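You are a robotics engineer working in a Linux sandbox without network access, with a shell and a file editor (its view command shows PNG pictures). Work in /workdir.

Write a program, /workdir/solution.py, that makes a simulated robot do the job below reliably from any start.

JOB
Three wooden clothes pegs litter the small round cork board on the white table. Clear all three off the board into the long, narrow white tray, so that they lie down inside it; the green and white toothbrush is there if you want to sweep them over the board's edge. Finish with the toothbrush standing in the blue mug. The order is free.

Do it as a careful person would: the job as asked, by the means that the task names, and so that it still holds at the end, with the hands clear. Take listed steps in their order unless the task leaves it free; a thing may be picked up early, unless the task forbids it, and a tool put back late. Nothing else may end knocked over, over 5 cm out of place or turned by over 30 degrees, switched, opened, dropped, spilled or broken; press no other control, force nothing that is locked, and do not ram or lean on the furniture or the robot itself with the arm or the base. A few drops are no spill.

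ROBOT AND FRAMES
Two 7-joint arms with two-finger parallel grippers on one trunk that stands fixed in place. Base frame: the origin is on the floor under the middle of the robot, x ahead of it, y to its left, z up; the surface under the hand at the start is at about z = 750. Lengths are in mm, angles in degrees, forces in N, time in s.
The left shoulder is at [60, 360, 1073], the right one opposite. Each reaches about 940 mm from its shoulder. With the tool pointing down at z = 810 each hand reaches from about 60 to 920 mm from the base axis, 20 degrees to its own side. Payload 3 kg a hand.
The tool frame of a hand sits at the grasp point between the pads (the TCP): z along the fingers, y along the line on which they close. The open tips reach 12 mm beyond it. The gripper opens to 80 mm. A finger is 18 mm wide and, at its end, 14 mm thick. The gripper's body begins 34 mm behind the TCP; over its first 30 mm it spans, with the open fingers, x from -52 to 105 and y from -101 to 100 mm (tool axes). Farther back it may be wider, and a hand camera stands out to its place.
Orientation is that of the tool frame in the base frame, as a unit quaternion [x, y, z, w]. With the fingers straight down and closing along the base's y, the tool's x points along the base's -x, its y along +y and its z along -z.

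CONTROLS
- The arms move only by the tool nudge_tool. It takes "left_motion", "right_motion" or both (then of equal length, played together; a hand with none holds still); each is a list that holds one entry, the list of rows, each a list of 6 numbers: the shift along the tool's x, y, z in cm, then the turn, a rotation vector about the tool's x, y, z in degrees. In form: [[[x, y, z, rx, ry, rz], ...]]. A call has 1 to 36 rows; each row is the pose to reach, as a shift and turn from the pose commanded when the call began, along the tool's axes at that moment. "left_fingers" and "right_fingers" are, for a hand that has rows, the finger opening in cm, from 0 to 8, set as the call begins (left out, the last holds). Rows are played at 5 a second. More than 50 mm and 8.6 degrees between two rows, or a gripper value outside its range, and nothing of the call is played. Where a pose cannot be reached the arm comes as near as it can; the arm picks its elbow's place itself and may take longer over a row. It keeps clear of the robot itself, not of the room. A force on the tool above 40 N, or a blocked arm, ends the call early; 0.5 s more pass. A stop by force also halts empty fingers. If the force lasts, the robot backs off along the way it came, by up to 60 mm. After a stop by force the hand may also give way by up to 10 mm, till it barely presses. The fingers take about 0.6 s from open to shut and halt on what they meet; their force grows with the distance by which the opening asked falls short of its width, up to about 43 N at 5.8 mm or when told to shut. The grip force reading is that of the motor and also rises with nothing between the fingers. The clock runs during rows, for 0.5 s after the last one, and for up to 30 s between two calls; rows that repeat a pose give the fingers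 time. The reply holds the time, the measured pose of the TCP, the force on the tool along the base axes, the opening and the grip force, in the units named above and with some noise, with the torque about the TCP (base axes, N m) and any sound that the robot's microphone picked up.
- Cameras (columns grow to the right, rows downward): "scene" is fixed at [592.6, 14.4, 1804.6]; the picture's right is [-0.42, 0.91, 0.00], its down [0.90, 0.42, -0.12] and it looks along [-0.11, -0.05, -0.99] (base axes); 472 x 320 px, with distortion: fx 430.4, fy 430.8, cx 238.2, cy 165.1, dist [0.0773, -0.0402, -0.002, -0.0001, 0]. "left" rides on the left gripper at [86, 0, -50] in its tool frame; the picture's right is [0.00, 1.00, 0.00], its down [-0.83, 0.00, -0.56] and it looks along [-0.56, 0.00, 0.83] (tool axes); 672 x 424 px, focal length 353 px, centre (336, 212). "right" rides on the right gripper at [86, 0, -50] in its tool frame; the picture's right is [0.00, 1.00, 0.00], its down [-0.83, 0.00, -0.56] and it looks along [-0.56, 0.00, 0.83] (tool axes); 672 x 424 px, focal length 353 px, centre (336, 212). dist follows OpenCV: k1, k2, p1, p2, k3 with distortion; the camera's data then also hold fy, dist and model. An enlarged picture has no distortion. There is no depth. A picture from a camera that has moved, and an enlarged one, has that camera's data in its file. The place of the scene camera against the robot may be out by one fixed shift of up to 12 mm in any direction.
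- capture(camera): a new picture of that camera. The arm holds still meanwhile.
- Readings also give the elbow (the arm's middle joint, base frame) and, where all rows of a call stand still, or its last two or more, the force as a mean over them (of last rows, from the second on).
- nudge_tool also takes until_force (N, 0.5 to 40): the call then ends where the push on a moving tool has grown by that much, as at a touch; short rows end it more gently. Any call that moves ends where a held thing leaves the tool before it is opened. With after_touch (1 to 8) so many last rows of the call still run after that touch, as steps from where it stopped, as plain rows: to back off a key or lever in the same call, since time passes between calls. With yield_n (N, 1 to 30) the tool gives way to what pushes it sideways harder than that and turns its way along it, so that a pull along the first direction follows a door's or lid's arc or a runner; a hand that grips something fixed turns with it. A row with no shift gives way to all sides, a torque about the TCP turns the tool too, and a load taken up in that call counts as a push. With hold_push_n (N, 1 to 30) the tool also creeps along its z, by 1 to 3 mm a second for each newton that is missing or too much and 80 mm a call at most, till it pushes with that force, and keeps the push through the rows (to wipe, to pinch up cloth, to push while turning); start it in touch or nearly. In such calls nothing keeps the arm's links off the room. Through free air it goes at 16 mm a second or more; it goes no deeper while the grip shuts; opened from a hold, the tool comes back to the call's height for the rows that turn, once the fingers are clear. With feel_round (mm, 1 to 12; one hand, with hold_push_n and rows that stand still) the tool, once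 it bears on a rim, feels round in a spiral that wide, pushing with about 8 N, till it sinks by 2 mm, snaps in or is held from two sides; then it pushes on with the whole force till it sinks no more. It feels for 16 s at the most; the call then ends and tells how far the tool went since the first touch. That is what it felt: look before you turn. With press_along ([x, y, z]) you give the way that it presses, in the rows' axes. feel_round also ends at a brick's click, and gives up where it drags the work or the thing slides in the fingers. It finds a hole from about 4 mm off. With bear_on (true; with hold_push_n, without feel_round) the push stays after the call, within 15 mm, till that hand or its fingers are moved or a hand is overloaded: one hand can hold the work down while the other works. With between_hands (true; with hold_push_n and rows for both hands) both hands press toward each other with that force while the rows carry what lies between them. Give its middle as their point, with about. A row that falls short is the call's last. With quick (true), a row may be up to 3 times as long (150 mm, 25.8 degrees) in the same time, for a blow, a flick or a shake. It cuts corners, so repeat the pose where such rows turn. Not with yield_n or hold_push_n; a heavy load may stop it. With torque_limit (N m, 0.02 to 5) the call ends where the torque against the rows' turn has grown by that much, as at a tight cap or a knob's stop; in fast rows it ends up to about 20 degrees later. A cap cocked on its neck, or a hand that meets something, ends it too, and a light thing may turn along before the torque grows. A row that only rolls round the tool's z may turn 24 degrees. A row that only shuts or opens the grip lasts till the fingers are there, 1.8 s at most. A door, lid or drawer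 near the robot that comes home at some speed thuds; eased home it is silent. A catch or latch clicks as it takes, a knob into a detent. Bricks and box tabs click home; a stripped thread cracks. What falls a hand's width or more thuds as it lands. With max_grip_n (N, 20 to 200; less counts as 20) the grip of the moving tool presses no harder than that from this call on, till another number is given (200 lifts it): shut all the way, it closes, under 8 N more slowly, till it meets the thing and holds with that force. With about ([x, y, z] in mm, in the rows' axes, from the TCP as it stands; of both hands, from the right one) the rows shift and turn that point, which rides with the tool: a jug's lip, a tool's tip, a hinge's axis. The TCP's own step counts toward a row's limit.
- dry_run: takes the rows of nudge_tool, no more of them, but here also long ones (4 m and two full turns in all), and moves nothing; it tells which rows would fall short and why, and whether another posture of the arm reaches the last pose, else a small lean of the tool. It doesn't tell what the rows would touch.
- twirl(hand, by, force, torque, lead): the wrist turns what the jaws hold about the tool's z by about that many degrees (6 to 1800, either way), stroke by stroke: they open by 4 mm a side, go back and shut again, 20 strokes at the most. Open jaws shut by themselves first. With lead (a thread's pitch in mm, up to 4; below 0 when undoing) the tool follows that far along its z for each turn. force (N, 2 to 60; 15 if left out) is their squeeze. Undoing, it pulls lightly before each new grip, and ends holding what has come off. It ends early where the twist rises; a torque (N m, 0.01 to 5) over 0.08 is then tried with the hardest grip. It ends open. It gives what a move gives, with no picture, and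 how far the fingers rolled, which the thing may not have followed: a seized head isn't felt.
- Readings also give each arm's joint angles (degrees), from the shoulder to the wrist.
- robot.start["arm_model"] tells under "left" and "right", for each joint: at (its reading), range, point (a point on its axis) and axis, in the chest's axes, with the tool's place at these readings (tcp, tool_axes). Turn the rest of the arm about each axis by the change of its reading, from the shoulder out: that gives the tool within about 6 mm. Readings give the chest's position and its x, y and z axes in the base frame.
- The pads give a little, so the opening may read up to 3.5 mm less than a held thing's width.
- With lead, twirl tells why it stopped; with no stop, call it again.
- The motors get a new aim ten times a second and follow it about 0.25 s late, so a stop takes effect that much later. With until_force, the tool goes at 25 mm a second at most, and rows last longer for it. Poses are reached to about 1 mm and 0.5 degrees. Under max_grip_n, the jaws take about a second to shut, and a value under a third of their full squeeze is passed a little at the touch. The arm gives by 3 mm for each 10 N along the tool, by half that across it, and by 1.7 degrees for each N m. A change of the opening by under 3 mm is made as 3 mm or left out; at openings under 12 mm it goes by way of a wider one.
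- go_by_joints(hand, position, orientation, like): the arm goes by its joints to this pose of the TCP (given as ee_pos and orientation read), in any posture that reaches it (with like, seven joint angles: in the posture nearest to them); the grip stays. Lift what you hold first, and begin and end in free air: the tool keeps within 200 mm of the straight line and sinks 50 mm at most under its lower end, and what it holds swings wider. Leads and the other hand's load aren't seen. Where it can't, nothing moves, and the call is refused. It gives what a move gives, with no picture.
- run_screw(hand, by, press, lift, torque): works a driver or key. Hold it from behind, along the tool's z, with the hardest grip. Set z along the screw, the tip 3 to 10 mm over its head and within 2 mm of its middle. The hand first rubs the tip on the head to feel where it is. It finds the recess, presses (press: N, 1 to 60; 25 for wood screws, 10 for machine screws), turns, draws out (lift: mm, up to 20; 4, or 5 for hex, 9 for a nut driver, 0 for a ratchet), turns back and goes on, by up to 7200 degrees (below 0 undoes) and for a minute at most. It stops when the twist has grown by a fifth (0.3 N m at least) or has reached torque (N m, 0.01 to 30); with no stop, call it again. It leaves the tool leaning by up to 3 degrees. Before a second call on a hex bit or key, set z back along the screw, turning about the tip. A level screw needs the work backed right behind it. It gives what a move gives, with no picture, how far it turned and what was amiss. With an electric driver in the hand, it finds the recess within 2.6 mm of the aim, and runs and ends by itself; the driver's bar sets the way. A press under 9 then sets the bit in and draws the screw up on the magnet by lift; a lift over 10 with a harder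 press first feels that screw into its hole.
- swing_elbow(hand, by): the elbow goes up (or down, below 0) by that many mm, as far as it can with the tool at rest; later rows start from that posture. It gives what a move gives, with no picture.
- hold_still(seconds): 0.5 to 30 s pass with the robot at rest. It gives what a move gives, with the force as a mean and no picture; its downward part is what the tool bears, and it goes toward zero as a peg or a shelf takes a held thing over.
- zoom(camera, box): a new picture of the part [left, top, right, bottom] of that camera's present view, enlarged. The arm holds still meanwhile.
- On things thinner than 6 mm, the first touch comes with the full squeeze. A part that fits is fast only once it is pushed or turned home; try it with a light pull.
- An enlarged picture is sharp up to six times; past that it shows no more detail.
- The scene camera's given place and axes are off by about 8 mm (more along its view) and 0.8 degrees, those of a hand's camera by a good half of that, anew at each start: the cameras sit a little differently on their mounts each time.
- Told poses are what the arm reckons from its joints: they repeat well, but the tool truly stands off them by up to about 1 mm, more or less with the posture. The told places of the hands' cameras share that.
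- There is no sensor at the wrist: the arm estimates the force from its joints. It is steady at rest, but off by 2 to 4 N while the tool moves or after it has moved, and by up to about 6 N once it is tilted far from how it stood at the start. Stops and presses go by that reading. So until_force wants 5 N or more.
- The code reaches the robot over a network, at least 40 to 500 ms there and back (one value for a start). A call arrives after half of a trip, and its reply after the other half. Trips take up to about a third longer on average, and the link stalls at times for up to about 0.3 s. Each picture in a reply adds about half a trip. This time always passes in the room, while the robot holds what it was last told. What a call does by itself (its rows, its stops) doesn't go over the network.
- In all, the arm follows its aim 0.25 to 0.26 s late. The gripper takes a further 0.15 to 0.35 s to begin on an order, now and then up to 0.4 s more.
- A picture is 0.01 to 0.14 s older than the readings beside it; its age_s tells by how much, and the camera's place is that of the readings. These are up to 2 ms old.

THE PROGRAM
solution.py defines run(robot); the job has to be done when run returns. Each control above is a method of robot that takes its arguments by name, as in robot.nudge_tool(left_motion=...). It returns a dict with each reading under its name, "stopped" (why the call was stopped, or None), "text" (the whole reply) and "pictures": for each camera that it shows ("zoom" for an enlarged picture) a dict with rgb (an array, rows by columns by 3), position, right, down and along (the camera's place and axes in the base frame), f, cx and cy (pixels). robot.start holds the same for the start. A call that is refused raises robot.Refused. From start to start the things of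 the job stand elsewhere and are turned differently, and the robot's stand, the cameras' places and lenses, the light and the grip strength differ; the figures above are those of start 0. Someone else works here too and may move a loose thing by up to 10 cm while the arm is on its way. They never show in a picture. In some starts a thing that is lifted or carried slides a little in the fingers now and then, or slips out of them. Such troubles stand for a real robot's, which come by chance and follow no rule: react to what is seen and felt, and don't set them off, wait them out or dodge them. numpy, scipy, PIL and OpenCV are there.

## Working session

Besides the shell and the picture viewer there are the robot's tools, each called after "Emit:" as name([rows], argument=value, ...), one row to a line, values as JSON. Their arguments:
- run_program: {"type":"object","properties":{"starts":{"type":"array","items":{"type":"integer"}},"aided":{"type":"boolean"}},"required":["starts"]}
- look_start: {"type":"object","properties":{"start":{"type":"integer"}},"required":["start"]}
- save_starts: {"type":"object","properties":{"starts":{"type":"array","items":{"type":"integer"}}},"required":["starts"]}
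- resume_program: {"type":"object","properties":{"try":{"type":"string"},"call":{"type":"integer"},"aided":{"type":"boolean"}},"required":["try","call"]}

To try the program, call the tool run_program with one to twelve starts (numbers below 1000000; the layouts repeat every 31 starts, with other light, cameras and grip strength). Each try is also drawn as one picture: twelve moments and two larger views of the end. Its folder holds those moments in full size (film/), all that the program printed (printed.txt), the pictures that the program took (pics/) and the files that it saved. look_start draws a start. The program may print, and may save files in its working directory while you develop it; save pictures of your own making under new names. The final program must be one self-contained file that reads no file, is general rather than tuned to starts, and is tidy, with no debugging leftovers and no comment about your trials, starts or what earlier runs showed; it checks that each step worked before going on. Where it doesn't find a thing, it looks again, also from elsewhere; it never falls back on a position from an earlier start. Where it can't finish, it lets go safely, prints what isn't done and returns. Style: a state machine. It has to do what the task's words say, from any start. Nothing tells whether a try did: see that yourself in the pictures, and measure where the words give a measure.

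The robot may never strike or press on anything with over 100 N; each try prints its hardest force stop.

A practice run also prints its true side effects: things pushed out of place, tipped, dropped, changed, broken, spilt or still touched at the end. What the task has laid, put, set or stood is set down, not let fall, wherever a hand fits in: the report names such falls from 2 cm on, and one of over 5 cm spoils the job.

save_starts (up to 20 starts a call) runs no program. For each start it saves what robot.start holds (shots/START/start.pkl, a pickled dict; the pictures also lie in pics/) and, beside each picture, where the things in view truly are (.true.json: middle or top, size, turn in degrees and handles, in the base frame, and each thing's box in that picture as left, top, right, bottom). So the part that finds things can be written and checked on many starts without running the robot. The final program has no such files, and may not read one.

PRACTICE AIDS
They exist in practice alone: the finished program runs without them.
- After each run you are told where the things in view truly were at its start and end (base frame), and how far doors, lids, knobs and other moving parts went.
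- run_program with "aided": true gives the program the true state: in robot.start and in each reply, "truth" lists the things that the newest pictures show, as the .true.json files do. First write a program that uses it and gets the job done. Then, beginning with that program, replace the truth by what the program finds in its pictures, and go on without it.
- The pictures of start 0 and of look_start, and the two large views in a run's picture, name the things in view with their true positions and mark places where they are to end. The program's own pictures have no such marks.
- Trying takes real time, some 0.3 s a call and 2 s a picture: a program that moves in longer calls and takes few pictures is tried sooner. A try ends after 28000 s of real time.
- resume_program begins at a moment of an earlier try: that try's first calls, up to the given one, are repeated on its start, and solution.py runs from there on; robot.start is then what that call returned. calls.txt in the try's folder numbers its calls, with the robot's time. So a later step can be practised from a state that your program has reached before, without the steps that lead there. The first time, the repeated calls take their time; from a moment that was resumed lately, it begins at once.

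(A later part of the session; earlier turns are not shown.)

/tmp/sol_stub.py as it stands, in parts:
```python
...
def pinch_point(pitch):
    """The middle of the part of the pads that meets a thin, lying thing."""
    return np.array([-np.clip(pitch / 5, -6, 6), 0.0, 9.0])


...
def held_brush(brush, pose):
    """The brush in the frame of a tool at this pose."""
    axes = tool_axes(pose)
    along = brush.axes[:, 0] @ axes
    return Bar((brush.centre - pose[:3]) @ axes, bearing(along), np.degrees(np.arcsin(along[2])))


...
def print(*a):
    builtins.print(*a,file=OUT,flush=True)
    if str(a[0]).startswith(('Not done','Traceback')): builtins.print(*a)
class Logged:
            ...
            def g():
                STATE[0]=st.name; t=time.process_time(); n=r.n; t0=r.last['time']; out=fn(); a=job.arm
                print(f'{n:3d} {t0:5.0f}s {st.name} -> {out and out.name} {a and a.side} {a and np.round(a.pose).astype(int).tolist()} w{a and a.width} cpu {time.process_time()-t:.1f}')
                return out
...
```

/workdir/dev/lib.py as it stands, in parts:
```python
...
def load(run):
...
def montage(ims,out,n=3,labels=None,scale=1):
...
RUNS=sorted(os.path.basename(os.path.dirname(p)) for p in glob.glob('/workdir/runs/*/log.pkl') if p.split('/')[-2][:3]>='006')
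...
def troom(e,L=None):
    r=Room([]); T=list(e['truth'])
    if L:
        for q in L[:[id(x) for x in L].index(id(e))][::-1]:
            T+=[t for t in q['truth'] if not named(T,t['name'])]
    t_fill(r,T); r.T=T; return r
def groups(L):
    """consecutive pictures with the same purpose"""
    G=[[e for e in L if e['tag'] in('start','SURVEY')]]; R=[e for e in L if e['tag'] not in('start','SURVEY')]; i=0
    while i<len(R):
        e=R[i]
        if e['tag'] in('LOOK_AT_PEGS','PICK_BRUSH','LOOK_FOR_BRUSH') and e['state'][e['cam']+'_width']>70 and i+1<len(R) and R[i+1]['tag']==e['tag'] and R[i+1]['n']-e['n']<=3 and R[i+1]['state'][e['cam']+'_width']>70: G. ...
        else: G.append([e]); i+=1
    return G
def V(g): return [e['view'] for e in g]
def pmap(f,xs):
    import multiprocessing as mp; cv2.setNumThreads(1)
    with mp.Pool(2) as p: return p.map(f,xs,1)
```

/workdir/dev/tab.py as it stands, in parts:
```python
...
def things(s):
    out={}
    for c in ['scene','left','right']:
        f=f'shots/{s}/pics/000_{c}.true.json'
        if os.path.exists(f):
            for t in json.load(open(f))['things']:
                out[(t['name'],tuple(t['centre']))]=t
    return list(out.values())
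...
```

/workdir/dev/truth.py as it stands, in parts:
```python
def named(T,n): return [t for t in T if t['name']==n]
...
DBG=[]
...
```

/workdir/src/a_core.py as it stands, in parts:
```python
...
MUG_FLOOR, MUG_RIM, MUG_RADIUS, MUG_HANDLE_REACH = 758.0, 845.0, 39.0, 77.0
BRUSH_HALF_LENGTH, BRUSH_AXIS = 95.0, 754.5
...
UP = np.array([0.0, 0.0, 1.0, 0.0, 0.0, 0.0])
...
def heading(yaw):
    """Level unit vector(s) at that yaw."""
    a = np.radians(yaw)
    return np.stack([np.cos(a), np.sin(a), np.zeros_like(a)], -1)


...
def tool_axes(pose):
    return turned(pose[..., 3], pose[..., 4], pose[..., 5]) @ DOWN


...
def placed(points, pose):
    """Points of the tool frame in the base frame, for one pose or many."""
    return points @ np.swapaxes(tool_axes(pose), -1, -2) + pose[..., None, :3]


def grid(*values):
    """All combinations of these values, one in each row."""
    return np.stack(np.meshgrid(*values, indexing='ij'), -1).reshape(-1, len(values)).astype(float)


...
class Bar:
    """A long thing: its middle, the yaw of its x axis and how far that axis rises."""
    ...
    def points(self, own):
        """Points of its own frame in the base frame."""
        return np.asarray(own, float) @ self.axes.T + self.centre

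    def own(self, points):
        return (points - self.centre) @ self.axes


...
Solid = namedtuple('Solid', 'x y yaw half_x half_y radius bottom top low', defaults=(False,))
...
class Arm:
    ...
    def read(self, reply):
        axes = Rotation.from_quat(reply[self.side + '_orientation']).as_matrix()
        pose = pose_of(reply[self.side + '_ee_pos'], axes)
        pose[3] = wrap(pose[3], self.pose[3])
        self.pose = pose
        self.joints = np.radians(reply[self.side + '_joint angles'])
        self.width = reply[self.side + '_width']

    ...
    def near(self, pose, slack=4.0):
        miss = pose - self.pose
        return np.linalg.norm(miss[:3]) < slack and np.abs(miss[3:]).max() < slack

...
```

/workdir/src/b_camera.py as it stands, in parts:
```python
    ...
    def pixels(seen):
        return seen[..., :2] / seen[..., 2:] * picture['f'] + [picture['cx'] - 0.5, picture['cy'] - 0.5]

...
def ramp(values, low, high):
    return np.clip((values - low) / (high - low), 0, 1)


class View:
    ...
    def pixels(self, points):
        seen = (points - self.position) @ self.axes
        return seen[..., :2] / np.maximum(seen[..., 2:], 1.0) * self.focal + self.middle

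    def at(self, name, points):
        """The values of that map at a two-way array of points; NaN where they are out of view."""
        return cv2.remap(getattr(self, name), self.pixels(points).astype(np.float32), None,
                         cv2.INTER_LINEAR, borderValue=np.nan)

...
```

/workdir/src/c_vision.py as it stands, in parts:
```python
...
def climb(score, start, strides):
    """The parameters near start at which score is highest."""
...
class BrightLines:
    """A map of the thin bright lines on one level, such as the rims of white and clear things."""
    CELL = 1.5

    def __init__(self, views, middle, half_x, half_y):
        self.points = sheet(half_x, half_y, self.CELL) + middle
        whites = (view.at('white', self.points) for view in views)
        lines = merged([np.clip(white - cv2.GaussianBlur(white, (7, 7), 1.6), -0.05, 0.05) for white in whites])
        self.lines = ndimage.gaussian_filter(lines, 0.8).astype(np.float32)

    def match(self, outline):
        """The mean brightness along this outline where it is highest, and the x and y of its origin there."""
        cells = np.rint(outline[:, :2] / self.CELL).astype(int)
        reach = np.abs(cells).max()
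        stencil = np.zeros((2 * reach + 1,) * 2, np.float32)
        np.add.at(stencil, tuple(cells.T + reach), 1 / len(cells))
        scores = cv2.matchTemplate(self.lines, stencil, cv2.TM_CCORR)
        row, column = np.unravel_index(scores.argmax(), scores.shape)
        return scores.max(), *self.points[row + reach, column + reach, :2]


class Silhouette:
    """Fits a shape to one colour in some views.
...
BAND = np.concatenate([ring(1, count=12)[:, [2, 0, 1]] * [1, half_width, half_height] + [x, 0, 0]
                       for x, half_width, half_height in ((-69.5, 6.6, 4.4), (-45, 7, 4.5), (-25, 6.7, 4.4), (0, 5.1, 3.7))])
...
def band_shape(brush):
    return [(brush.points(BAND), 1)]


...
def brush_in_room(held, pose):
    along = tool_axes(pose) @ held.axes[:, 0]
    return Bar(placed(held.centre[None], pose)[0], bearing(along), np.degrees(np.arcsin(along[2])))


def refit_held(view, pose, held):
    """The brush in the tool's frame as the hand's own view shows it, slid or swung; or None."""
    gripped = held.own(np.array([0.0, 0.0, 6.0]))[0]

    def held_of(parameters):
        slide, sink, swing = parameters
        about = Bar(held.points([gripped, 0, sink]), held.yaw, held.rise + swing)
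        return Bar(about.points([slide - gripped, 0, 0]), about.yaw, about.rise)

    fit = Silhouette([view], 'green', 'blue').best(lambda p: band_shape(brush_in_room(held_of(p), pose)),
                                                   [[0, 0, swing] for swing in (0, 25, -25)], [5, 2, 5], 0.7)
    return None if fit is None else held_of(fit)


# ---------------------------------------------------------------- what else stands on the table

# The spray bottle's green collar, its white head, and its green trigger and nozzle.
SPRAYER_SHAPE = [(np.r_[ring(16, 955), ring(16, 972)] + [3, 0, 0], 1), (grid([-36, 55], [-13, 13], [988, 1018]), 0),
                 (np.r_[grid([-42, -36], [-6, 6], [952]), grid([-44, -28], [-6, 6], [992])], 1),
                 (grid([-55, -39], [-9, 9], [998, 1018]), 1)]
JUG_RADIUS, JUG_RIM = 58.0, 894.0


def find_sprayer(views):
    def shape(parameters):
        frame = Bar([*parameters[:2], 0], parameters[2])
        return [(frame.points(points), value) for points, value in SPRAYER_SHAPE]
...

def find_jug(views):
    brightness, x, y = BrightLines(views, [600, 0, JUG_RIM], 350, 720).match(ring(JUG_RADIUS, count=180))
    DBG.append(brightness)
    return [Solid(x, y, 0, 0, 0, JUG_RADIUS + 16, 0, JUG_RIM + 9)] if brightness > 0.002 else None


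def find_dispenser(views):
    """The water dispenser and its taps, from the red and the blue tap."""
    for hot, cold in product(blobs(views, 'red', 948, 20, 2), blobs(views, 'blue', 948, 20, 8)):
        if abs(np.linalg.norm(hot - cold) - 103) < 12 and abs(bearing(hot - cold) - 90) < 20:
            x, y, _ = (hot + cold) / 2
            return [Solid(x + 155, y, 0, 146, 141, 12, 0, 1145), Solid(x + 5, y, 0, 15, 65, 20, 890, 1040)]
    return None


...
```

```bash
cd /workdir/dev && cat > t_jug.py <<'E'
from lib import *
import warnings; warnings.simplefilter('ignore')
A=np.arange(-180,180,2.)
def outline(r,tip,w,p,yaw): return heading(A+yaw)*(r+tip*np.clip(1-np.abs(A)/w,0,1)**p)[:,None]
def f(run):
    L=load(run); G=groups(L); v=V(G[0]); r=troom(G[0][-1],L); b=named(r.T,'spray bottle')[0]['centre']; out=run
    c=np.array([b[0]+5,b[1]-140,894.])
    bl=BrightLines(v,[600,0,JUG_RIM],350,720); raw=bl.lines
    for sg,fl in((3,0.002),(6,0.002),(6,0.001),(10,0.001)):
        bl.lines=raw/(np.sqrt(ndimage.gaussian_filter(raw**2,sg))+fl)
        O=np.array([(*bl.match(outline(58.4,11.5,33,1.6,y)),y) for y in range(0,360,15)]); near=np.hypot(*(O[:,1:3]-c[:2]).T)<20
        out+=f' | {O[near,0].max() if near.any() else 0:.2f} {O[~near,0].max() if (~near).any() else 0:.2f} {O[O[:,0].argmax(),3]:3.0f}'
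    return out
print('\n'.join(pmap(f,sys.argv[1:] or RUNS)))
E
python t_jug.py
```

```text
006_start3 | 0.71 0.58  90 | 0.80 0.64  90 | 0.89 0.65  90 | 0.99 0.69  90
006_start30 | 0.88 0.61  90 | 1.03 0.00  90 | 1.12 0.00  90 | 1.29 0.00  90
007_start0 | 0.92 0.69  90 | 1.10 0.00  90 | 1.19 0.00  90 | 1.38 0.00  90
007_start1 | 0.82 0.61 225 | 0.97 0.00 225 | 1.09 0.00 225 | 1.25 0.00 225
007_start13 | 0.93 0.00  90 | 1.09 0.00  90 | 1.19 0.00  90 | 1.33 0.00  90
007_start15 | 0.58 0.58 225 | 0.66 0.60 225 | 0.75 0.65 225 | 0.84 0.69 225
007_start16 | 0.84 0.60  90 | 0.97 0.57  90 | 1.04 0.61  90 | 1.17 0.65  90
007_start17 | 1.06 0.00  90 | 1.26 0.00  90 | 1.35 0.00  90 | 1.54 0.00  90
007_start19 | 0.90 0.00  90 | 1.06 0.00  90 | 1.19 0.00  90 | 1.34 0.00  90
007_start2 | 0.90 0.61  90 | 1.02 0.67  90 | 1.10 0.72  90 | 1.20 0.76  90
007_start28 | 0.86 0.00 240 | 1.00 0.00 240 | 1.07 0.00 240 | 1.21 0.00 240
007_start4 | 0.83 0.00  90 | 0.97 0.00  90 | 1.04 0.00  90 | 1.14 0.00  90
007_start5 | 0.62 0.59 150 | 0.70 0.61 150 | 0.75 0.65 150 | 0.82 0.68 150
007_start6 | 0.76 0.60 240 | 0.90 0.59 240 | 0.98 0.64 240 | 1.12 0.67 240
```

```bash
cd /workdir && python - <<'E'
import re
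p='src/c_vision.py'; s=open(p).read()
s=s.replace('''        self.lines = ndimage.gaussian_filter(lines, 0.8).astype(np.float32)
''','''        lines = ndimage.gaussian_filter(lines, 0.8)
        self.lines = (lines / (np.sqrt(ndimage.gaussian_filter(lines ** 2, 10)) + 0.001)).astype(np.float32)
''')
s=s.replace('''"""A map of the thin bright lines on one level, such as the rims of white and clear things."""''','''"""How thin bright lines on one level, such as the rims of white and clear things, stand out."""''')
s=s.replace("JUG_RADIUS, JUG_RIM = 58.0, 894.0","JUG_RADIUS, JUG_RIM = 58.5, 894.0")
s=s.replace("if brightness > 0.002 else","if brightness > 0.7 else")
open(p,'w').write(s)
E
cd dev && cat t_tray.py && python t_tray.py && cat > t_jug.py <<'E'
from lib import *
import warnings; warnings.simplefilter('ignore')
def f(run):
    L=load(run); G=groups(L); v=V(G[0]); r=troom(G[0][-1],L); b=named(r.T,'spray bottle')[0]['centre']; DBG.clear()
    j=find_jug(v); a=DBG[-1]; find_jug([e['view'] for e in G[0] if e['cam']=='left'])
    return f"{run} jug {j and np.round([j[0].x-b[0],j[0].y-b[1]])} {a:.2f} {DBG[-1]:.2f}"
print('\n'.join(pmap(f,sys.argv[1:] or RUNS)))
E
python t_jug.py
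```

```text
from lib import *
def f(run):
    L=load(run); out=run
    for g in [g for g in groups(L) if g[0]['tag'] in('start','LOOK_AT_PEGS')][:4]:
        r=troom(g[-1],L); t=time.time(); b=find_board(V(g)); t1=time.time(); tr=find_tray(V(g),r.board); t2=time.time()
        out+=f" | {None if b is None else np.round(r.tray.own(b)-r.tray.own(r.board),1)} {None if tr is None else np.round([*r.tray.own(tr.centre)[:2],wrap(tr.yaw-r.tray.yaw)],1)} {DBG[-1]:.2f}"
    return out+f' {t1-t:.1f} {t2-t1:.1f}'
print('\n'.join(pmap(f,RUNS)))
006_start3 | [0.  1.7 0. ] [ 1.   1.5 -0.1] 0.46 | [1.2 0.  0. ] [ 0.  -0.3  0.1] 0.67 | [0.9 0.5 0. ] [-0.3  0.   0.1] 0.67 | [1.4 0.5 0. ] [-0.1  0.1  0. ] 0.69 0.1 0.3
006_start30 | [-2.3 -4.5  0. ] [-0.9 -3.3  0.3] 0.46 | [ 0.6 -0.   0. ] [1.3 0.2 0.4] 0.67 | [ 0.8 -0.4  0. ] [ 0.6 -0.2  0.3] 0.66 | [ 0.8 -0.   0. ] [ 0.9 -0.2  0.2] 0.67 0.1 0.3
007_start0 | [0.3 0.2 0. ] [0.8 3.1 0.7] 0.31 | [-0.9  0.4  0. ] [-1.3  1.2  0.2] 0.65 | [-0.7  0.2  0. ] [-0.9  1.8  0.3] 0.63 | [-0.3  0.1  0. ] [-0.9  2.2  0.2] 0.65 0.1 0.3
007_start1 | [-0.4 -0.4  0. ] [-0.4 -2.  -0. ] 0.49 | [ 0.1 -0.3  0. ] [-0.3 -0.8  0. ] 0.64 | [-0.4 -0.5  0. ] [-0.8 -1.6 -0. ] 0.64 | [-0.2 -0.8  0. ] [-1.7 -1.9  0.3] 0.65 0.1 0.3
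007_start13 | [ 1.1 -0.7  0. ] [-2.   0.1  0.3] 0.38 | [1.9 0.5 0. ] [1.5 0.6 0.7] 0.64 | [0.9 0.4 0. ] [1.6 1.  0.5] 0.66 | [1.4 0.7 0. ] [ 0.8  1.6 -0.1] 0.64 0.1 0.3
007_start15 | [0.6 0.4 0. ] [0.7 0.2 0.4] 0.56 | [ 0.3 -0.6  0. ] [-0.2 -1.7  0.7] 0.64 | [ 0.7 -0.3  0. ] [-0.4 -0.6  0.4] 0.65 | [ 0.5 -0.3  0. ] [-0.7 -0.4  0.3] 0.66 0.1 0.3
007_start16 | [2.4 0.1 0. ] [3.5 2.5 0.3] 0.42 | [0.3 0.8 0. ] [0.2 0.7 0.3] 0.67 | [0.5 0.6 0. ] [-0.1  0.7  0.1] 0.68 | [0.3 0.6 0. ] [-0.1  0.5  0.4] 0.70 0.1 0.3
007_start17 | [0.9 0.6 0. ] [1.6 3.6 0. ] 0.35 | [0.8 0.3 0. ] [ 1.8  1.1 -0.4] 0.59 | [0.5 0.2 0. ] [ 1.9  1.  -0. ] 0.61 | [ 1.4 -0.1  0. ] [ 1.7  0.7 -0.3] 0.62 0.1 0.3
007_start19 | [-0.6 -2.6  0. ] [-0.1 -2.2  1.4] 0.25 | [ 0.5 -2.   0. ] [-0.6 -2.3  0.4] 0.66 | [-0.  -1.7  0. ] [-0.5 -2.   0.2] 0.66 | [ 0.4 -1.4  0. ] [-1.1 -2.3  0.6] 0.66 0.1 0.3
007_start2 | [-2.9  0.3  0. ] [-3.3 -0.1  0.5] 0.34 | [-2.   0.5  0. ] [-2.6  0.   0.2] 0.61 | [-1.1  0.5  0. ] [-3.3 -0.2  0.7] 0.64 | [-1.5  0.5  0. ] [-3.4 -0.4  0.8] 0.64 0.1 0.3
007_start28 | [ 0.1 -0.7  0. ] [-0.1 -1.5  0.4] 0.52 | [-0.1  0.2  0. ] [ 1.3 -0.6  0.3] 0.65 | [ 0.7 -0.1  0. ] [ 1.3 -1.7  0.8] 0.64 | [0.5 0.2 0. ] [ 1.2 -0.6  0.4] 0.63 0.1 0.3
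007_start4 | [-0.2 -1.6  0. ] [-1.1 -0.8  0.3] 0.39 | [ 0.2 -0.3  0. ] [-0.8 -0.1  0.3] 0.65 | [-0.3  0.   0. ] [-0.6  0.2  0.1] 0.65 | [-0.3 -0.3  0. ] [-0.6 -0.1  0.3] 0.66 0.1 0.3
007_start5 | [-1.4 -0.4  0. ] [ 1.1 -0.5  0.6] 0.62 | [1.  0.7 0. ] [0.4 0.4 0.9] 0.65 | [0.8 0.7 0. ] [ 0.1  0.1 -0. ] 0.66 | [1.2 1.1 0. ] [ 0.2  1.2 -0.4] 0.66 0.1 0.3
007_start6 | [ 2.1 -1.7  0. ] [ 1.5 -2.5  0.4] 0.56 | [ 0.5 -0.7  0. ] [ 0.1 -2.1  0.5] 0.65 | [ 0.9 -1.5  0. ] [-0.4 -1.6  0.3] 0.64 | [ 0.9 -1.2  0. ] [-0.1 -1.7  0.4] 0.64 0.1 0.3
006_start3 jug [   7. -139.] 0.83 0.60
006_start30 jug [   6. -144.] 1.15 0.68
007_start0 jug [   6. -142.] 1.24 0.64
007_start1 jug [   3. -140.] 1.20 0.57
007_start13 jug [   9. -142.] 1.25 0.61
007_start15 jug [   6. -144.] 0.70 0.65
007_start16 jug [   6. -137.] 0.94 0.63
007_start17 jug [   6. -138.] 1.31 0.53
007_start19 jug [   2. -138.] 1.16 0.58
007_start2 jug [   4. -139.] 0.97 0.56
007_start28 jug [   4. -141.] 1.13 0.57
007_start4 jug [   3. -141.] 1.00 0.59
007_start5 jug [   4. -140.] 0.76 0.61
007_start6 jug [   4. -140.] 0.93 0.61
```

```bash
cd /workdir && python - <<'E'
p='src/c_vision.py'; s=open(p).read()
a=s.index('def find_jug'); b=s.index('def find_dispenser')
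s=s[:a]+'''def find_jug(views):
    """The clear jug, from the bright line of its rim and spout."""
    bright, angles = BrightLines(views, [600, 0, JUG_RIM], 350, 720), np.arange(-180, 180, 2.0)
    radii = JUG_RADIUS + 11.5 * ramp(-np.abs(angles), -33, 0) ** 1.6
    brightness, x, y = max(bright.match(heading(angles + yaw) * radii[:, None]) for yaw in range(0, 360, 15))
    return [Solid(x, y, 0, 0, 0, JUG_RADIUS + 16, 0, JUG_RIM + 9)] if brightness > 0.75 else None


'''+s[b:]
open(p,'w').write(s)
E
cd dev && cat > t_held.py <<'E'
from lib import *
import warnings; warnings.simplefilter('ignore')
ims=[];lab=[]
for run in sys.argv[1:]:
    L=load(run)
    for e in L:
        if e['tag'] in('PICK_BRUSH','STAND_BRUSH') and e['state'][e['cam']+'_width']<9:
            t=named(e['truth'],'old toothbrush'); o=lambda p:(np.array(p)-e['pose'][:3])@tool_axes(e['pose'])
            if e['tag']=='PICK_BRUSH':
                pitch=round(e['pose'][4]); g=e['pose']-UP*16; br=Bar([0,0,0],g[3]); spot=placed(pinch_point(pitch)[None],g)[0]; spot[2]=BRUSH_AXIS; br.centre=spot-25*br.axes[:,0]; held=held_brush(br,g)
            print(run,e['tag'],e['pose'].round(),'held',held.centre,round(held.yaw),round(held.rise),t and (held.own(o(t[0]['centre'])),held.own(o(t[0]['handles'][0]))))
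            im=e['view'].rgb.copy()*1.3; px=e['view'].pixels(brush_in_room(held,e['pose']).points(BAND))
            cv2.polylines(im,[cv2.convexHull(px.astype(np.int32))],True,(255,0,0),1); ims.append(im); lab.append(run+e['tag'])
montage(ims,'a.png',4,lab,0.7)
E
python t_held.py 007_start0 007_start5 007_start16 007_start19
```

```text
007_start0 PICK_BRUSH [404. -73. 781. -28.  28.  -0.] held [16.3  0.1 21. ] -180 -28 (array([-0.1, -0.3, -2.5]), array([-38. ,   0.9,   1.5]))
007_start0 STAND_BRUSH [ 486. -132. 1001.   75.    0.    0.] held [16.3  0.1 21. ] -180 -28 (array([-0.9, -0.2, -2.6]), array([-38. ,   0.9,   1.2]))
007_start0 STAND_BRUSH [588. -90. 978.  75. -36.  -0.] held [16.3  0.1 21. ] -180 -28 (array([-0.4,  0.2, -2.9]), array([-38.2,   0.3,   1.4]))
007_start0 STAND_BRUSH [587. -88. 869.  75. -36.  -0.] held [16.3  0.1 21. ] -180 -28 (array([-0. ,  0.3, -3. ]), array([-37.7,   1. ,  -0.8]))
007_start5 PICK_BRUSH [ 328. -207.  781. -101.   28.   -0.] held [16.6  0.  20.5] -180 -28 (array([ 0.5,  0.5, -2.5]), array([-37.4,  -0.1,   1.5]))
007_start5 STAND_BRUSH [ 598. -139. 1000.  -90.   -0.    0.] held [16.6  0.  20.5] -180 -28 (array([ 0.4, -0.2, -4. ]), array([-37.3,  -0.3,   0.9]))
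007_start5 STAND_BRUSH [ 685. -205.  981.  -90.  -42.   -0.] held [16.6  0.  20.5] -180 -28 (array([-0.3,  0.7, -1.5]), array([-37.8,   0.6,   3.5]))
007_start5 STAND_BRUSH [ 684. -206.  874.  -90.  -42.    0.] held [16.6  0.  20.5] -180 -28 (array([-0.3,  1. , -1.9]), array([-38.1,   1.2,   2.5]))
007_start16 PICK_BRUSH [446.  -0. 782.  -0.  28.  -0.] held [16.2  0.  21.3] -180 -28 (array([-1.4,  0.6, -3.5]), array([-39.4,  -0.4,   0.5]))
007_start16 STAND_BRUSH [ 642. -438. 1001.  135.    0.    0.] held [16.2  0.  21.3] -180 -28 (array([-2.5, -0.7, -3.6]), array([-40.3,  -0.4,   1.2]))
007_start16 STAND_BRUSH [ 655. -331.  980.  135.  -42.    0.] held [16.2  0.  21.3] -180 -28 (array([-2.2, -1.4, -4.1]), array([-40.1,  -0.7,  -0.1]))
007_start16 STAND_BRUSH [ 656. -331.  875.  135.  -42.    0.] held [16.2  0.  21.3] -180 -28 (array([-2. , -0.6, -3.7]), array([-39.9,  -1.3,   0.4]))
007_start19 PICK_BRUSH [470. -44. 781.   0.  28.   0.] held [16.5 -0.1 20.7] 180 -28 (array([ 0.7,  0.1, -3.5]), array([-37.3,   1.1,   1.5]))
007_start19 STAND_BRUSH [ 638.   67. 1000.  -75.   -0.    0.] held [16.5 -0.1 20.7] 180 -28 (array([ 0.7,  0.3, -3.3]), array([-37.1,   0.2,   1.4]))
007_start19 STAND_BRUSH [737.  25. 981. -75. -42.  -0.] held [16.5 -0.1 20.7] 180 -28 (array([ 0.4,  0.9, -2. ]), array([-37.7,   1.4,   1.5]))
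007_start19 STAND_BRUSH [737.  24. 872. -75. -42.   0.] held [16.5 -0.1 20.7] 180 -28 (array([ 0.9,  0.6, -3.1]), array([-37. ,   0.2,   0.7]))
```

View /workdir/view/a.png

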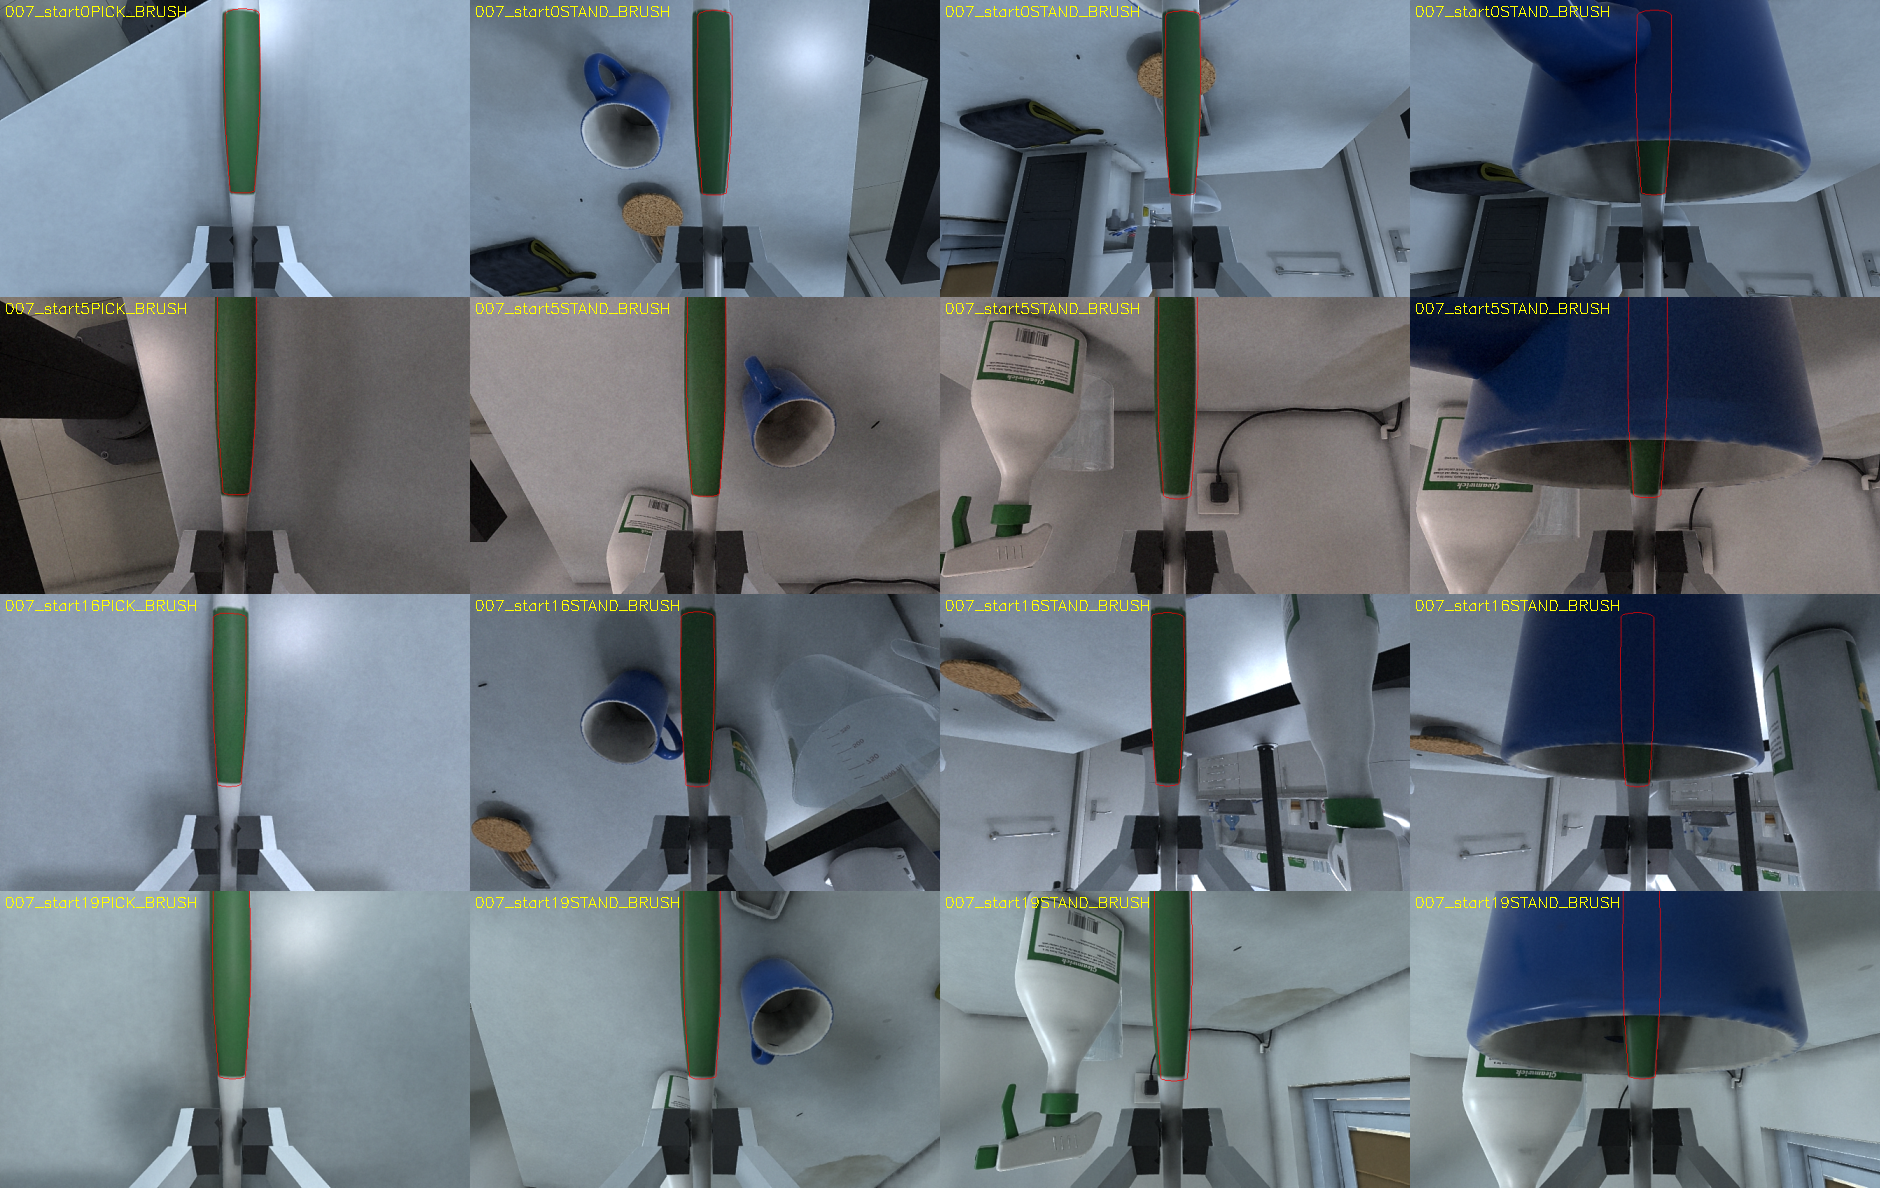

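```bash
cd /workdir && python - <<'E'
p='src/c_vision.py'; s=open(p).read()
a=s.index('def refit_held'); b=s.index('# ---------------------------------------------------------------- what else')
s=s[:a]+'''def refit_held(view, pose, held):
    """The brush in the tool's frame as the hand's own view shows it, slid or swung; or None."""
    silhouette, gripped = Silhouette([view], 'green', 'blue'), held.own(np.array([0.0, 0.0, 6.0]))[0]

    def held_of(parameters):
        slide, swing, aside = parameters
        about = Bar(held.points([gripped, aside, 0]), held.yaw, held.rise + swing)
        return Bar(about.points([slide - gripped, 0, 0]), about.yaw, about.rise)

    def merit(parameters):
        agreement = silhouette.agreement(band_shape(brush_in_room(held_of(parameters), pose)))
        return agreement - np.minimum(np.abs(parameters), 15).sum() / 300

    fit = climb(merit, max(grid(range(-30, 31, 10), range(-30, 61, 10), [0]), key=merit), [3, 3, 0.5])
    DBG.append(merit(fit))
    return held_of(fit) if merit(fit) > 0.55 else None


def dips_into_mug(view, brush):
    """Whether the mug's wall hides the band below the rim, as it does if the handle is inside."""
    axis = brush.points(grid(np.arange(-69, 0, 2), [0], [0]))
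    below = axis[axis[:, 2] < MUG_RIM - 12][None]
    return np.nansum(view.at('blue', below)) > 3 * np.nansum(view.at('green', below)) + 1


'''+s[b:]
open(p,'w').write(s)
E
cd dev && cat > t_held.py <<'E'
from lib import *
import warnings; warnings.simplefilter('ignore')
def f(run):
    L=load(run); out=run; held=None
    for e in L:
        if e['tag'] in('PICK_BRUSH','STAND_BRUSH') and e['state'][e['cam']+'_width']<9:
            if e['tag']=='PICK_BRUSH':
                pitch=round(e['pose'][4]); g=e['pose']-UP*16; br=Bar([0,0,0],g[3]); spot=placed(pinch_point(pitch)[None],g)[0]; spot[2]=BRUSH_AXIS; br.centre=spot-25*br.axes[:,0]; held=held_brush(br,g)
            out+=f"\n  {e['tag'][:5]} z{e['pose'][2]:.0f} p{e['pose'][4]:.0f}"
            if e['tag']=='STAND_BRUSH' and e['pose'][2]<900: out+=f" dips {dips_into_mug(e['view'],brush_in_room(held,e['pose']))}"; continue
            for sl,sw in((0,0),(6,0),(-6,0),(0,-8),(0,-25),(8,-12),(0,10)):
                about=Bar(held.points([20,0,0]),held.yaw,held.rise+sw); w=Bar(about.points([sl-20,0,0]),about.yaw,about.rise); t=time.time()
                h=refit_held(e['view'],e['pose'],w)
                out+=f" | {h and held.own(h.points([-95,0,0]))[[0,2]].round().astype(int)+[95,0]} {DBG[-1]:.2f}"
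            out+=f' {time.time()-t:.1f}s'
    return out
print('\n'.join(pmap(f,sys.argv[1:] or RUNS)))
E
python t_held.py
```

```text
006_start3
  PICK_ z781 p28 | [1 0] 0.90 | [1 0] 0.89 | [1 0] 0.88 | [0 1] 0.88 | [0 1] 0.85 | [1 1] 0.84 | [ 0 -8] 0.87 0.0s
  STAND z995 p25 | [1 0] 0.90 | [ 2 -2] 0.89 | [1 0] 0.88 | [0 1] 0.88 | [ 0 -5] 0.84 | [1 0] 0.84 | [  0 -10] 0.87 0.0s
  PICK_ z781 p28 | [ 0 -1] 0.92 | [ 0 -1] 0.90 | [-4 -6] 0.87 | [0 0] 0.89 | [-1 -7] 0.87 | [0 0] 0.85 | [ 0 -9] 0.90 0.0s
  STAND z995 p25 | [ 0 -1] 0.91 | [ 0 -2] 0.89 | [0 0] 0.89 | [0 0] 0.88 | [0 0] 0.86 | [0 0] 0.84 | [-1 -9] 0.88 0.0s
  PICK_ z781 p28 | [0 0] 0.91 | [ 1 -2] 0.90 | [0 0] 0.89 | [0 0] 0.89 | [0 1] 0.86 | [0 0] 0.85 | [ 0 -8] 0.88 0.0s
  STAND z995 p25 | [ 1 -1] 0.91 | [ 1 -3] 0.90 | [ 1 -1] 0.89 | [1 0] 0.89 | [ 1 -1] 0.87 | [ 1 -2] 0.86 | [ 0 -8] 0.89 0.0s
  PICK_ z781 p28 | [0 0] 0.91 | [0 0] 0.89 | [-1 -4] 0.89 | [0 0] 0.88 | [-1 -4] 0.86 | [ 1 -1] 0.84 | [  0 -10] 0.89 0.0s
  STAND z995 p25 | [1 0] 0.92 | [1 0] 0.90 | [1 0] 0.90 | [0 1] 0.89 | [0 1] 0.87 | [1 1] 0.86 | [ 0 -5] 0.89 0.0s
  PICK_ z781 p28 | [0 0] 0.91 | [ 1 -1] 0.89 | [0 0] 0.89 | [0 0] 0.88 | [0 1] 0.85 | [ 1 -2] 0.84 | [  0 -11] 0.88 0.0s
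  STAND z995 p25 | [0 0] 0.91 | [ 1 -3] 0.90 | [0 0] 0.89 | [0 0] 0.89 | [0 0] 0.86 | [ 1 -1] 0.85 | [ 1 -3] 0.88 0.0s
  PICK_ z781 p28 | [0 0] 0.92 | [0 0] 0.90 | [-4 -4] 0.87 | [0 0] 0.89 | [0 0] 0.87 | [ 0 -1] 0.85 | [-1 -7] 0.89 0.0s
  STAND z995 p25 | [0 0] 0.91 | [0 0] 0.89 | [0 0] 0.89 | [0 1] 0.89 | [0 1] 0.86 | [0 0] 0.85 | [ 0 -1] 0.88 0.0s
  PICK_ z781 p28 | [1 0] 0.92 | [1 0] 0.91 | [1 0] 0.90 | [1 1] 0.89 | [1 1] 0.87 | [1 1] 0.86 | [1 0] 0.89 0.0s
  STAND z995 p25 | [1 0] 0.91 | [1 0] 0.90 | [1 0] 0.89 | [1 1] 0.89 | [1 1] 0.86 | [1 0] 0.85 | [ 1 -2] 0.88 0.0s
  PICK_ z781 p28 | [1 0] 0.90 | [ 1 -1] 0.88 | [-6 -2] 0.86 | [0 2] 0.88 | [0 2] 0.86 | [1 1] 0.85 | [1 0] 0.87 0.0s
  STAND z994 p25 | [1 0] 0.88 | [1 0] 0.87 | [-6 -2] 0.83 | [1 1] 0.86 | [0 1] 0.83 | [1 0] 0.82 | [ 1 -1] 0.85 0.0s
  PICK_ z782 p28 | [0 0] 0.92 | [ 1 -1] 0.90 | [0 0] 0.90 | [0 0] 0.89 | [0 0] 0.87 | [0 0] 0.86 | [ 0 -1] 0.89 0.0s
  STAND z995 p25 | [ 0 -1] 0.91 | [ 1 -1] 0.90 | [0 0] 0.89 | [0 0] 0.89 | [0 0] 0.86 | [1 0] 0.85 | [ 1 -2] 0.88 0.0s
  PICK_ z781 p28 | [ 1 -2] 0.91 | [ 1 -2] 0.89 | [ 1 -1] 0.89 | [ 1 -1] 0.88 | [0 0] 0.86 | [ 1 -1] 0.84 | [  0 -10] 0.88 0.0s
  STAND z994 p25 | [0 0] 0.90 | [ 1 -1] 0.88 | [0 0] 0.88 | [0 1] 0.87 | [0 1] 0.85 | [1 0] 0.84 | [ 0 -9] 0.87 0.0s
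  PICK_ z781 p28 | [1 0] 0.91 | [1 0] 0.89 | [-4 -3] 0.86 | [1 0] 0.88 | [0 1] 0.86 | [1 0] 0.85 | [ 1 -2] 0.88 0.0s
  STAND z995 p25 | [0 0] 0.90 | [1 0] 0.89 | [-3 -2] 0.85 | [0 1] 0.88 | [0 2] 0.85 | [1 1] 0.84 | [ 1 -1] 0.87 0.0s
006_start30
  PICK_ z781 p28 | [-1  0] 0.95 | [-1 -1] 0.92 | [-1 -3] 0.93 | [-1  0] 0.92 | [-1 -2] 0.90 | [-1  1] 0.88 | [-1 -7] 0.92 0.0s
  STAND z994 p25 | [ 0 -2] 0.93 | [ 0 -2] 0.91 | [ 0 -2] 0.91 | [ 0 -2] 0.90 | [ 0 -3] 0.88 | [ 0 -2] 0.86 | [ 0 -8] 0.91 0.0s
  STAND z977 p-36 | [ 0 -2] 0.94 | [ 0 -2] 0.92 | [-1 -2] 0.92 | [ 0 -2] 0.91 | [-1 -3] 0.89 | [-1 -2] 0.87 | [-1 -7] 0.92 0.0s
  STAND z869 p-36 dips False
007_start0
  PICK_ z781 p28 | [0 0] 0.92 | [0 0] 0.90 | [0 0] 0.90 | [0 2] 0.89 | [0 2] 0.87 | [0 2] 0.86 | [ 0 -1] 0.88 0.0s
  STAND z1001 p0 | [0 0] 0.93 | [0 0] 0.91 | [-1  0] 0.92 | [-1  2] 0.91 | [-1  2] 0.89 | [-1  1] 0.87 | [0 0] 0.90 0.0s
  STAND z978 p-36 | [0 0] 0.93 | [0 0] 0.91 | [-1  0] 0.92 | [-1  2] 0.91 | [-1  2] 0.88 | [-1  3] 0.87 | [ 0 -1] 0.90 0.0s
  STAND z869 p-36 dips True
007_start1
007_start13
  PICK_ z781 p28 | [ 0 -1] 0.94 | [ 0 -1] 0.92 | [0 0] 0.92 | [0 1] 0.92 | [0 1] 0.89 | [0 0] 0.88 | [ 0 -1] 0.91 0.0s
  STAND z1002 p0 | [0 0] 0.94 | [0 0] 0.92 | [0 0] 0.92 | [0 1] 0.91 | [0 1] 0.89 | [0 1] 0.87 | [ 0 -2] 0.91 0.0s
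  STAND z977 p-36 | [-3  0] 0.94 | [-3  0] 0.92 | [-3  0] 0.95 | [-3  0] 0.92 | [-3  1] 0.89 | [-3  1] 0.88 | [-3 -1] 0.91 0.0s
  STAND z872 p-36 dips True
007_start15
  PICK_ z781 p28 | [0 0] 0.91 | [ 1 -1] 0.89 | [0 0] 0.89 | [0 1] 0.88 | [0 1] 0.85 | [0 0] 0.84 | [ 0 -8] 0.87 0.0s
  STAND z1002 p0 | [ 0 -1] 0.93 | [ 0 -1] 0.91 | [ 0 -1] 0.91 | [ 0 -1] 0.90 | [ 0 -1] 0.88 | [ 0 -1] 0.86 | [ 1 -4] 0.90 0.0s
  STAND z982 p-42 | [ 0 -1] 0.93 | [ 0 -1] 0.91 | [ 0 -1] 0.91 | [ 0 -1] 0.91 | [0 0] 0.88 | [ 0 -1] 0.87 | [ 0 -2] 0.90 0.0s
  STAND z873 p-42 dips True
007_start16
  PICK_ z782 p28 | [-2  0] 0.92 | [-2  0] 0.90 | [-2  0] 0.91 | [-2  0] 0.89 | [-2  0] 0.87 | [-2  0] 0.85 | [ 0 -5] 0.89 0.0s
  STAND z1001 p0 | [-2  0] 0.95 | [-2  0] 0.93 | [-2  0] 0.94 | [-2  1] 0.93 | [-2  1] 0.90 | [-2  1] 0.89 | [-1 -1] 0.92 0.0s
  STAND z980 p-42 | [-2 -1] 0.96 | [-2  0] 0.94 | [-2  0] 0.95 | [-2  0] 0.93 | [-2  0] 0.91 | [-2  0] 0.89 | [-1 -3] 0.93 0.0s
  STAND z875 p-42 dips True
007_start17
  PICK_ z781 p18 | [-3 -3] 0.90 | [-4 -3] 0.88 | [-4 -5] 0.90 | [-3 -2] 0.87 | [ 9 45] 0.74 | [-4 -2] 0.83 | [-4 -8] 0.88 0.0s
  STAND z1000 p-0 | [-4 -2] 0.93 | [-4 -2] 0.91 | [-4 -5] 0.94 | [-4 -2] 0.90 | [-5 -5] 0.89 | [-4 -2] 0.86 | [-4 -8] 0.91 0.0s
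  STAND z981 p-52 | [-3 -4] 0.93 | [-4 -3] 0.91 | [-4 -4] 0.94 | [-4 -3] 0.90 | [-4 -3] 0.89 | [-4 -3] 0.87 | [-4 -7] 0.92 0.0s
  STAND z876 p-52 dips True
007_start19
  PICK_ z781 p28 | [-1 -1] 0.92 | [-1 -1] 0.90 | [-1 -2] 0.91 | [-1 -1] 0.90 | [-2 -4] 0.88 | [-1 -1] 0.86 | [-1 -7] 0.91 0.0s
  STAND z1000 p-0 | [-1 -3] 0.94 | [-1 -3] 0.92 | [-1 -3] 0.93 | [-1 -3] 0.91 | [-2 -3] 0.90 | [-1 -3] 0.88 | [-1 -7] 0.92 0.0s
  STAND z981 p-42 | [-2 -1] 0.94 | [-2 -1] 0.92 | [-2 -1] 0.93 | [-2 -1] 0.91 | [ 9 47] 0.76 | [-13  28] 0.76 | [-2 -4] 0.92 0.0s
  STAND z872 p-42 dips True
007_start2
  PICK_ z780 p18 | [-1 -1] 0.92 | [-1 -1] 0.90 | [-6 -3] 0.91 | [ 2 15] 0.87 | [-2 -3] 0.88 | [ 3 20] 0.84 | [-1 -6] 0.90 0.0s
  STAND z1000 p-0 | [-1 -2] 0.92 | [-1 -2] 0.90 | [-6 -4] 0.90 | [-1 -2] 0.89 | [-2 -3] 0.87 | [ 3 20] 0.83 | [-1 -5] 0.90 0.0s
  STAND z982 p-52 | [-1 -1] 0.92 | [-1 -2] 0.90 | [-6 -3] 0.90 | [ 2 14] 0.87 | [-2 -2] 0.87 | [ 3 18] 0.84 | [-1 -6] 0.90 0.0s
  STAND z872 p-52 dips True
007_start28
  PICK_ z780 p28 | [-1 -5] 0.91 | [-1 -5] 0.89 | [-1 -5] 0.90 | [-1 -5] 0.89 | [-1 -5] 0.87 | [-1 -5] 0.85 | [-1 -8] 0.90 0.0s
  STAND z1001 p0 | [-1 -3] 0.95 | [-1 -3] 0.93 | [-1 -3] 0.94 | [-1 -3] 0.92 | [-1 -3] 0.90 | [-1 -2] 0.88 | [-1 -7] 0.93 0.0s
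  STAND z981 p-42 | [-1 -5] 0.95 | [-1 -5] 0.93 | [-1 -5] 0.93 | [-1 -5] 0.92 | [-1 -5] 0.90 | [-1 -4] 0.88 | [-1 -7] 0.93 0.0s
  STAND z873 p-42 dips True
007_start4
  PICK_ z781 p28 | [-3 -1] 0.89 | [-3 -1] 0.87 | [-3 -5] 0.89 | [-3 -1] 0.86 | [-4 -9] 0.85 | [-3 -1] 0.82 | [ -3 -12] 0.88 0.0s
  STAND z1002 p-0 | [-3  0] 0.88 | [-3 -1] 0.86 | [-4 -2] 0.89 | [-3  1] 0.86 | [-4 -4] 0.84 | [-3  1] 0.82 | [ -4 -12] 0.87 0.0s
  STAND z980 p-42 | [-3 -1] 0.89 | [-3 -1] 0.87 | [-4 -3] 0.90 | [-2 12] 0.84 | [-4 -7] 0.85 | [ 0 19] 0.80 | [ -4 -13] 0.89 0.0s
  STAND z875 p-42 dips True
007_start5
  PICK_ z781 p28 | [ 0 -2] 0.94 | [ 0 -1] 0.92 | [-4 -2] 0.91 | [ 0 -2] 0.92 | [ 0 -2] 0.90 | [ 0 -1] 0.88 | [ 0 -6] 0.92 0.0s
  STAND z1000 p-0 | [ 0 -2] 0.94 | [ 0 -2] 0.92 | [-1 -2] 0.93 | [ 0 -2] 0.92 | [-1 -2] 0.90 | [ 0 -2] 0.88 | [ 0 -5] 0.92 0.0s
  STAND z981 p-42 | [-2  0] 0.94 | [-2  0] 0.92 | [-5  0] 0.93 | [-2  3] 0.92 | [10 48] 0.76 | [-2  3] 0.88 | [-2 -1] 0.91 0.0s
  STAND z874 p-42 dips True
007_start6
  PICK_ z781 p28 | [ 0 -2] 0.93 | [ 0 -2] 0.91 | [ 0 -1] 0.91 | [ 0 -1] 0.91 | [ 0 -1] 0.88 | [ 0 -2] 0.87 | [ 0 -3] 0.91 0.0s
  STAND z1000 p-0 | [-1 -1] 0.96 | [-1 -1] 0.94 | [-1 -1] 0.95 | [-1 -1] 0.94 | [-1 -1] 0.92 | [-1 -1] 0.90 | [ 0 -4] 0.94 0.0s
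  STAND z981 p-42 | [ 0 -1] 0.95 | [ 0 -2] 0.93 | [-5 -4] 0.90 | [ 0 -1] 0.92 | [ 0 -2] 0.90 | [-1 -1] 0.88 | [ 0 -5] 0.93 0.0s
  STAND z873 p-42 dips True
```

```bash
cd /workdir && sed -i 's/grid(range(-30, 31, 10), range(-30, 61, 10), \[0\])/grid(range(-30, 31, 3), range(-30, 61, 5), [0])/' src/c_vision.py && cd dev && python t_held.py 007_start17 007_start19 007_start2 007_start4 007_start5 && python - <<'E'
from lib import *
L=load('006_start30'); E=[e for e in L if e['tag'] in('STAND_BRUSH','LOOK_FOR_BRUSH')]
L=load('007_start16'); E+=[e for e in L if e['tag'] in('STAND_BRUSH','LOOK_FOR_BRUSH')][-3:]
montage([e['view'].rgb*1.2 for e in E],'a.png',4,[e['tag'] for e in E],0.7)
E
```

```text
007_start17
  PICK_ z781 p18 | [-3 -3] 0.90 | [-3 -3] 0.88 | [-4 -3] 0.90 | [-3 -2] 0.87 | [ 9 45] 0.74 | [-4 -2] 0.83 | [-4 -8] 0.88 0.1s
  STAND z1000 p-0 | [-4 -3] 0.93 | [-4 -3] 0.91 | [-4 -6] 0.94 | [-4 -2] 0.90 | [-5 -5] 0.89 | [-4 -4] 0.86 | [-4 -8] 0.91 0.1s
  STAND z981 p-52 | [-4 -4] 0.93 | [-4 -4] 0.91 | [-4 -4] 0.94 | [-4 -3] 0.91 | [-5 -6] 0.89 | [-4 -3] 0.87 | [-4 -8] 0.92 0.1s
  STAND z876 p-52 dips True
007_start19
  PICK_ z781 p28 | [-1 -1] 0.92 | [-1 -2] 0.90 | [-1 -2] 0.91 | [-1 -1] 0.90 | [-1 -3] 0.88 | [-1 -1] 0.86 | [-1 -7] 0.91 0.2s
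  STAND z1000 p-0 | [-1 -3] 0.94 | [-1 -3] 0.92 | [-1 -3] 0.93 | [-1 -3] 0.91 | [-2 -3] 0.90 | [-1 -3] 0.88 | [-1 -8] 0.92 0.1s
  STAND z981 p-42 | [-2 -1] 0.94 | [-2 -1] 0.92 | [-2 -1] 0.93 | [-2  2] 0.91 | [ 9 47] 0.76 | [-11  27] 0.76 | [-2 -5] 0.92 0.1s
  STAND z872 p-42 dips True
007_start2
  PICK_ z780 p18 | [-1 -1] 0.92 | [-1 -1] 0.90 | [-6 -3] 0.91 | [ 2 15] 0.87 | [-2 -3] 0.88 | [ 3 19] 0.84 | [-1 -5] 0.90 0.2s
  STAND z1000 p-0 | [-1 -1] 0.92 | [-1 -1] 0.90 | [-6 -4] 0.90 | [-1 -2] 0.89 | [-2 -3] 0.87 | [ 3 19] 0.83 | [-1 -5] 0.90 0.1s
  STAND z982 p-52 | [-1 -2] 0.92 | [-1 -2] 0.90 | [-6 -3] 0.90 | [ 2 14] 0.87 | [-2 -2] 0.87 | [ 2 15] 0.84 | [-1 -6] 0.90 0.1s
  STAND z872 p-52 dips True
007_start4
  PICK_ z781 p28 | [-3 -1] 0.89 | [-3 -1] 0.87 | [-3 -1] 0.89 | [-3 -5] 0.86 | [-3 -5] 0.85 | [-3 -1] 0.82 | [ -3 -13] 0.88 0.1s
  STAND z1002 p-0 | [-3 -1] 0.88 | [-3 -1] 0.86 | [-4 -4] 0.89 | [-3  1] 0.86 | [-4 -4] 0.84 | [-3  0] 0.82 | [ -4 -12] 0.87 0.1s
  STAND z980 p-42 | [-3  0] 0.89 | [-3  0] 0.87 | [-4 -3] 0.90 | [-2 12] 0.84 | [-4 -3] 0.85 | [-2 12] 0.80 | [ -4 -13] 0.89 0.1s
  STAND z875 p-42 dips True
007_start5
  PICK_ z781 p28 | [ 0 -2] 0.94 | [ 0 -1] 0.92 | [-4 -2] 0.91 | [ 0 -2] 0.92 | [ 0 -2] 0.90 | [ 0 -1] 0.88 | [ 0 -8] 0.92 0.1s
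  STAND z1000 p-0 | [ 0 -2] 0.94 | [ 0 -2] 0.92 | [-1 -2] 0.93 | [ 0 -1] 0.92 | [-1 -3] 0.90 | [ 0 -2] 0.88 | [-1 -9] 0.92 0.2s
  STAND z981 p-42 | [-2  0] 0.94 | [-2  0] 0.92 | [-5  0] 0.93 | [-1  3] 0.92 | [10 48] 0.76 | [-2  3] 0.88 | [-2 -2] 0.91 0.2s
  STAND z874 p-42 dips True
```

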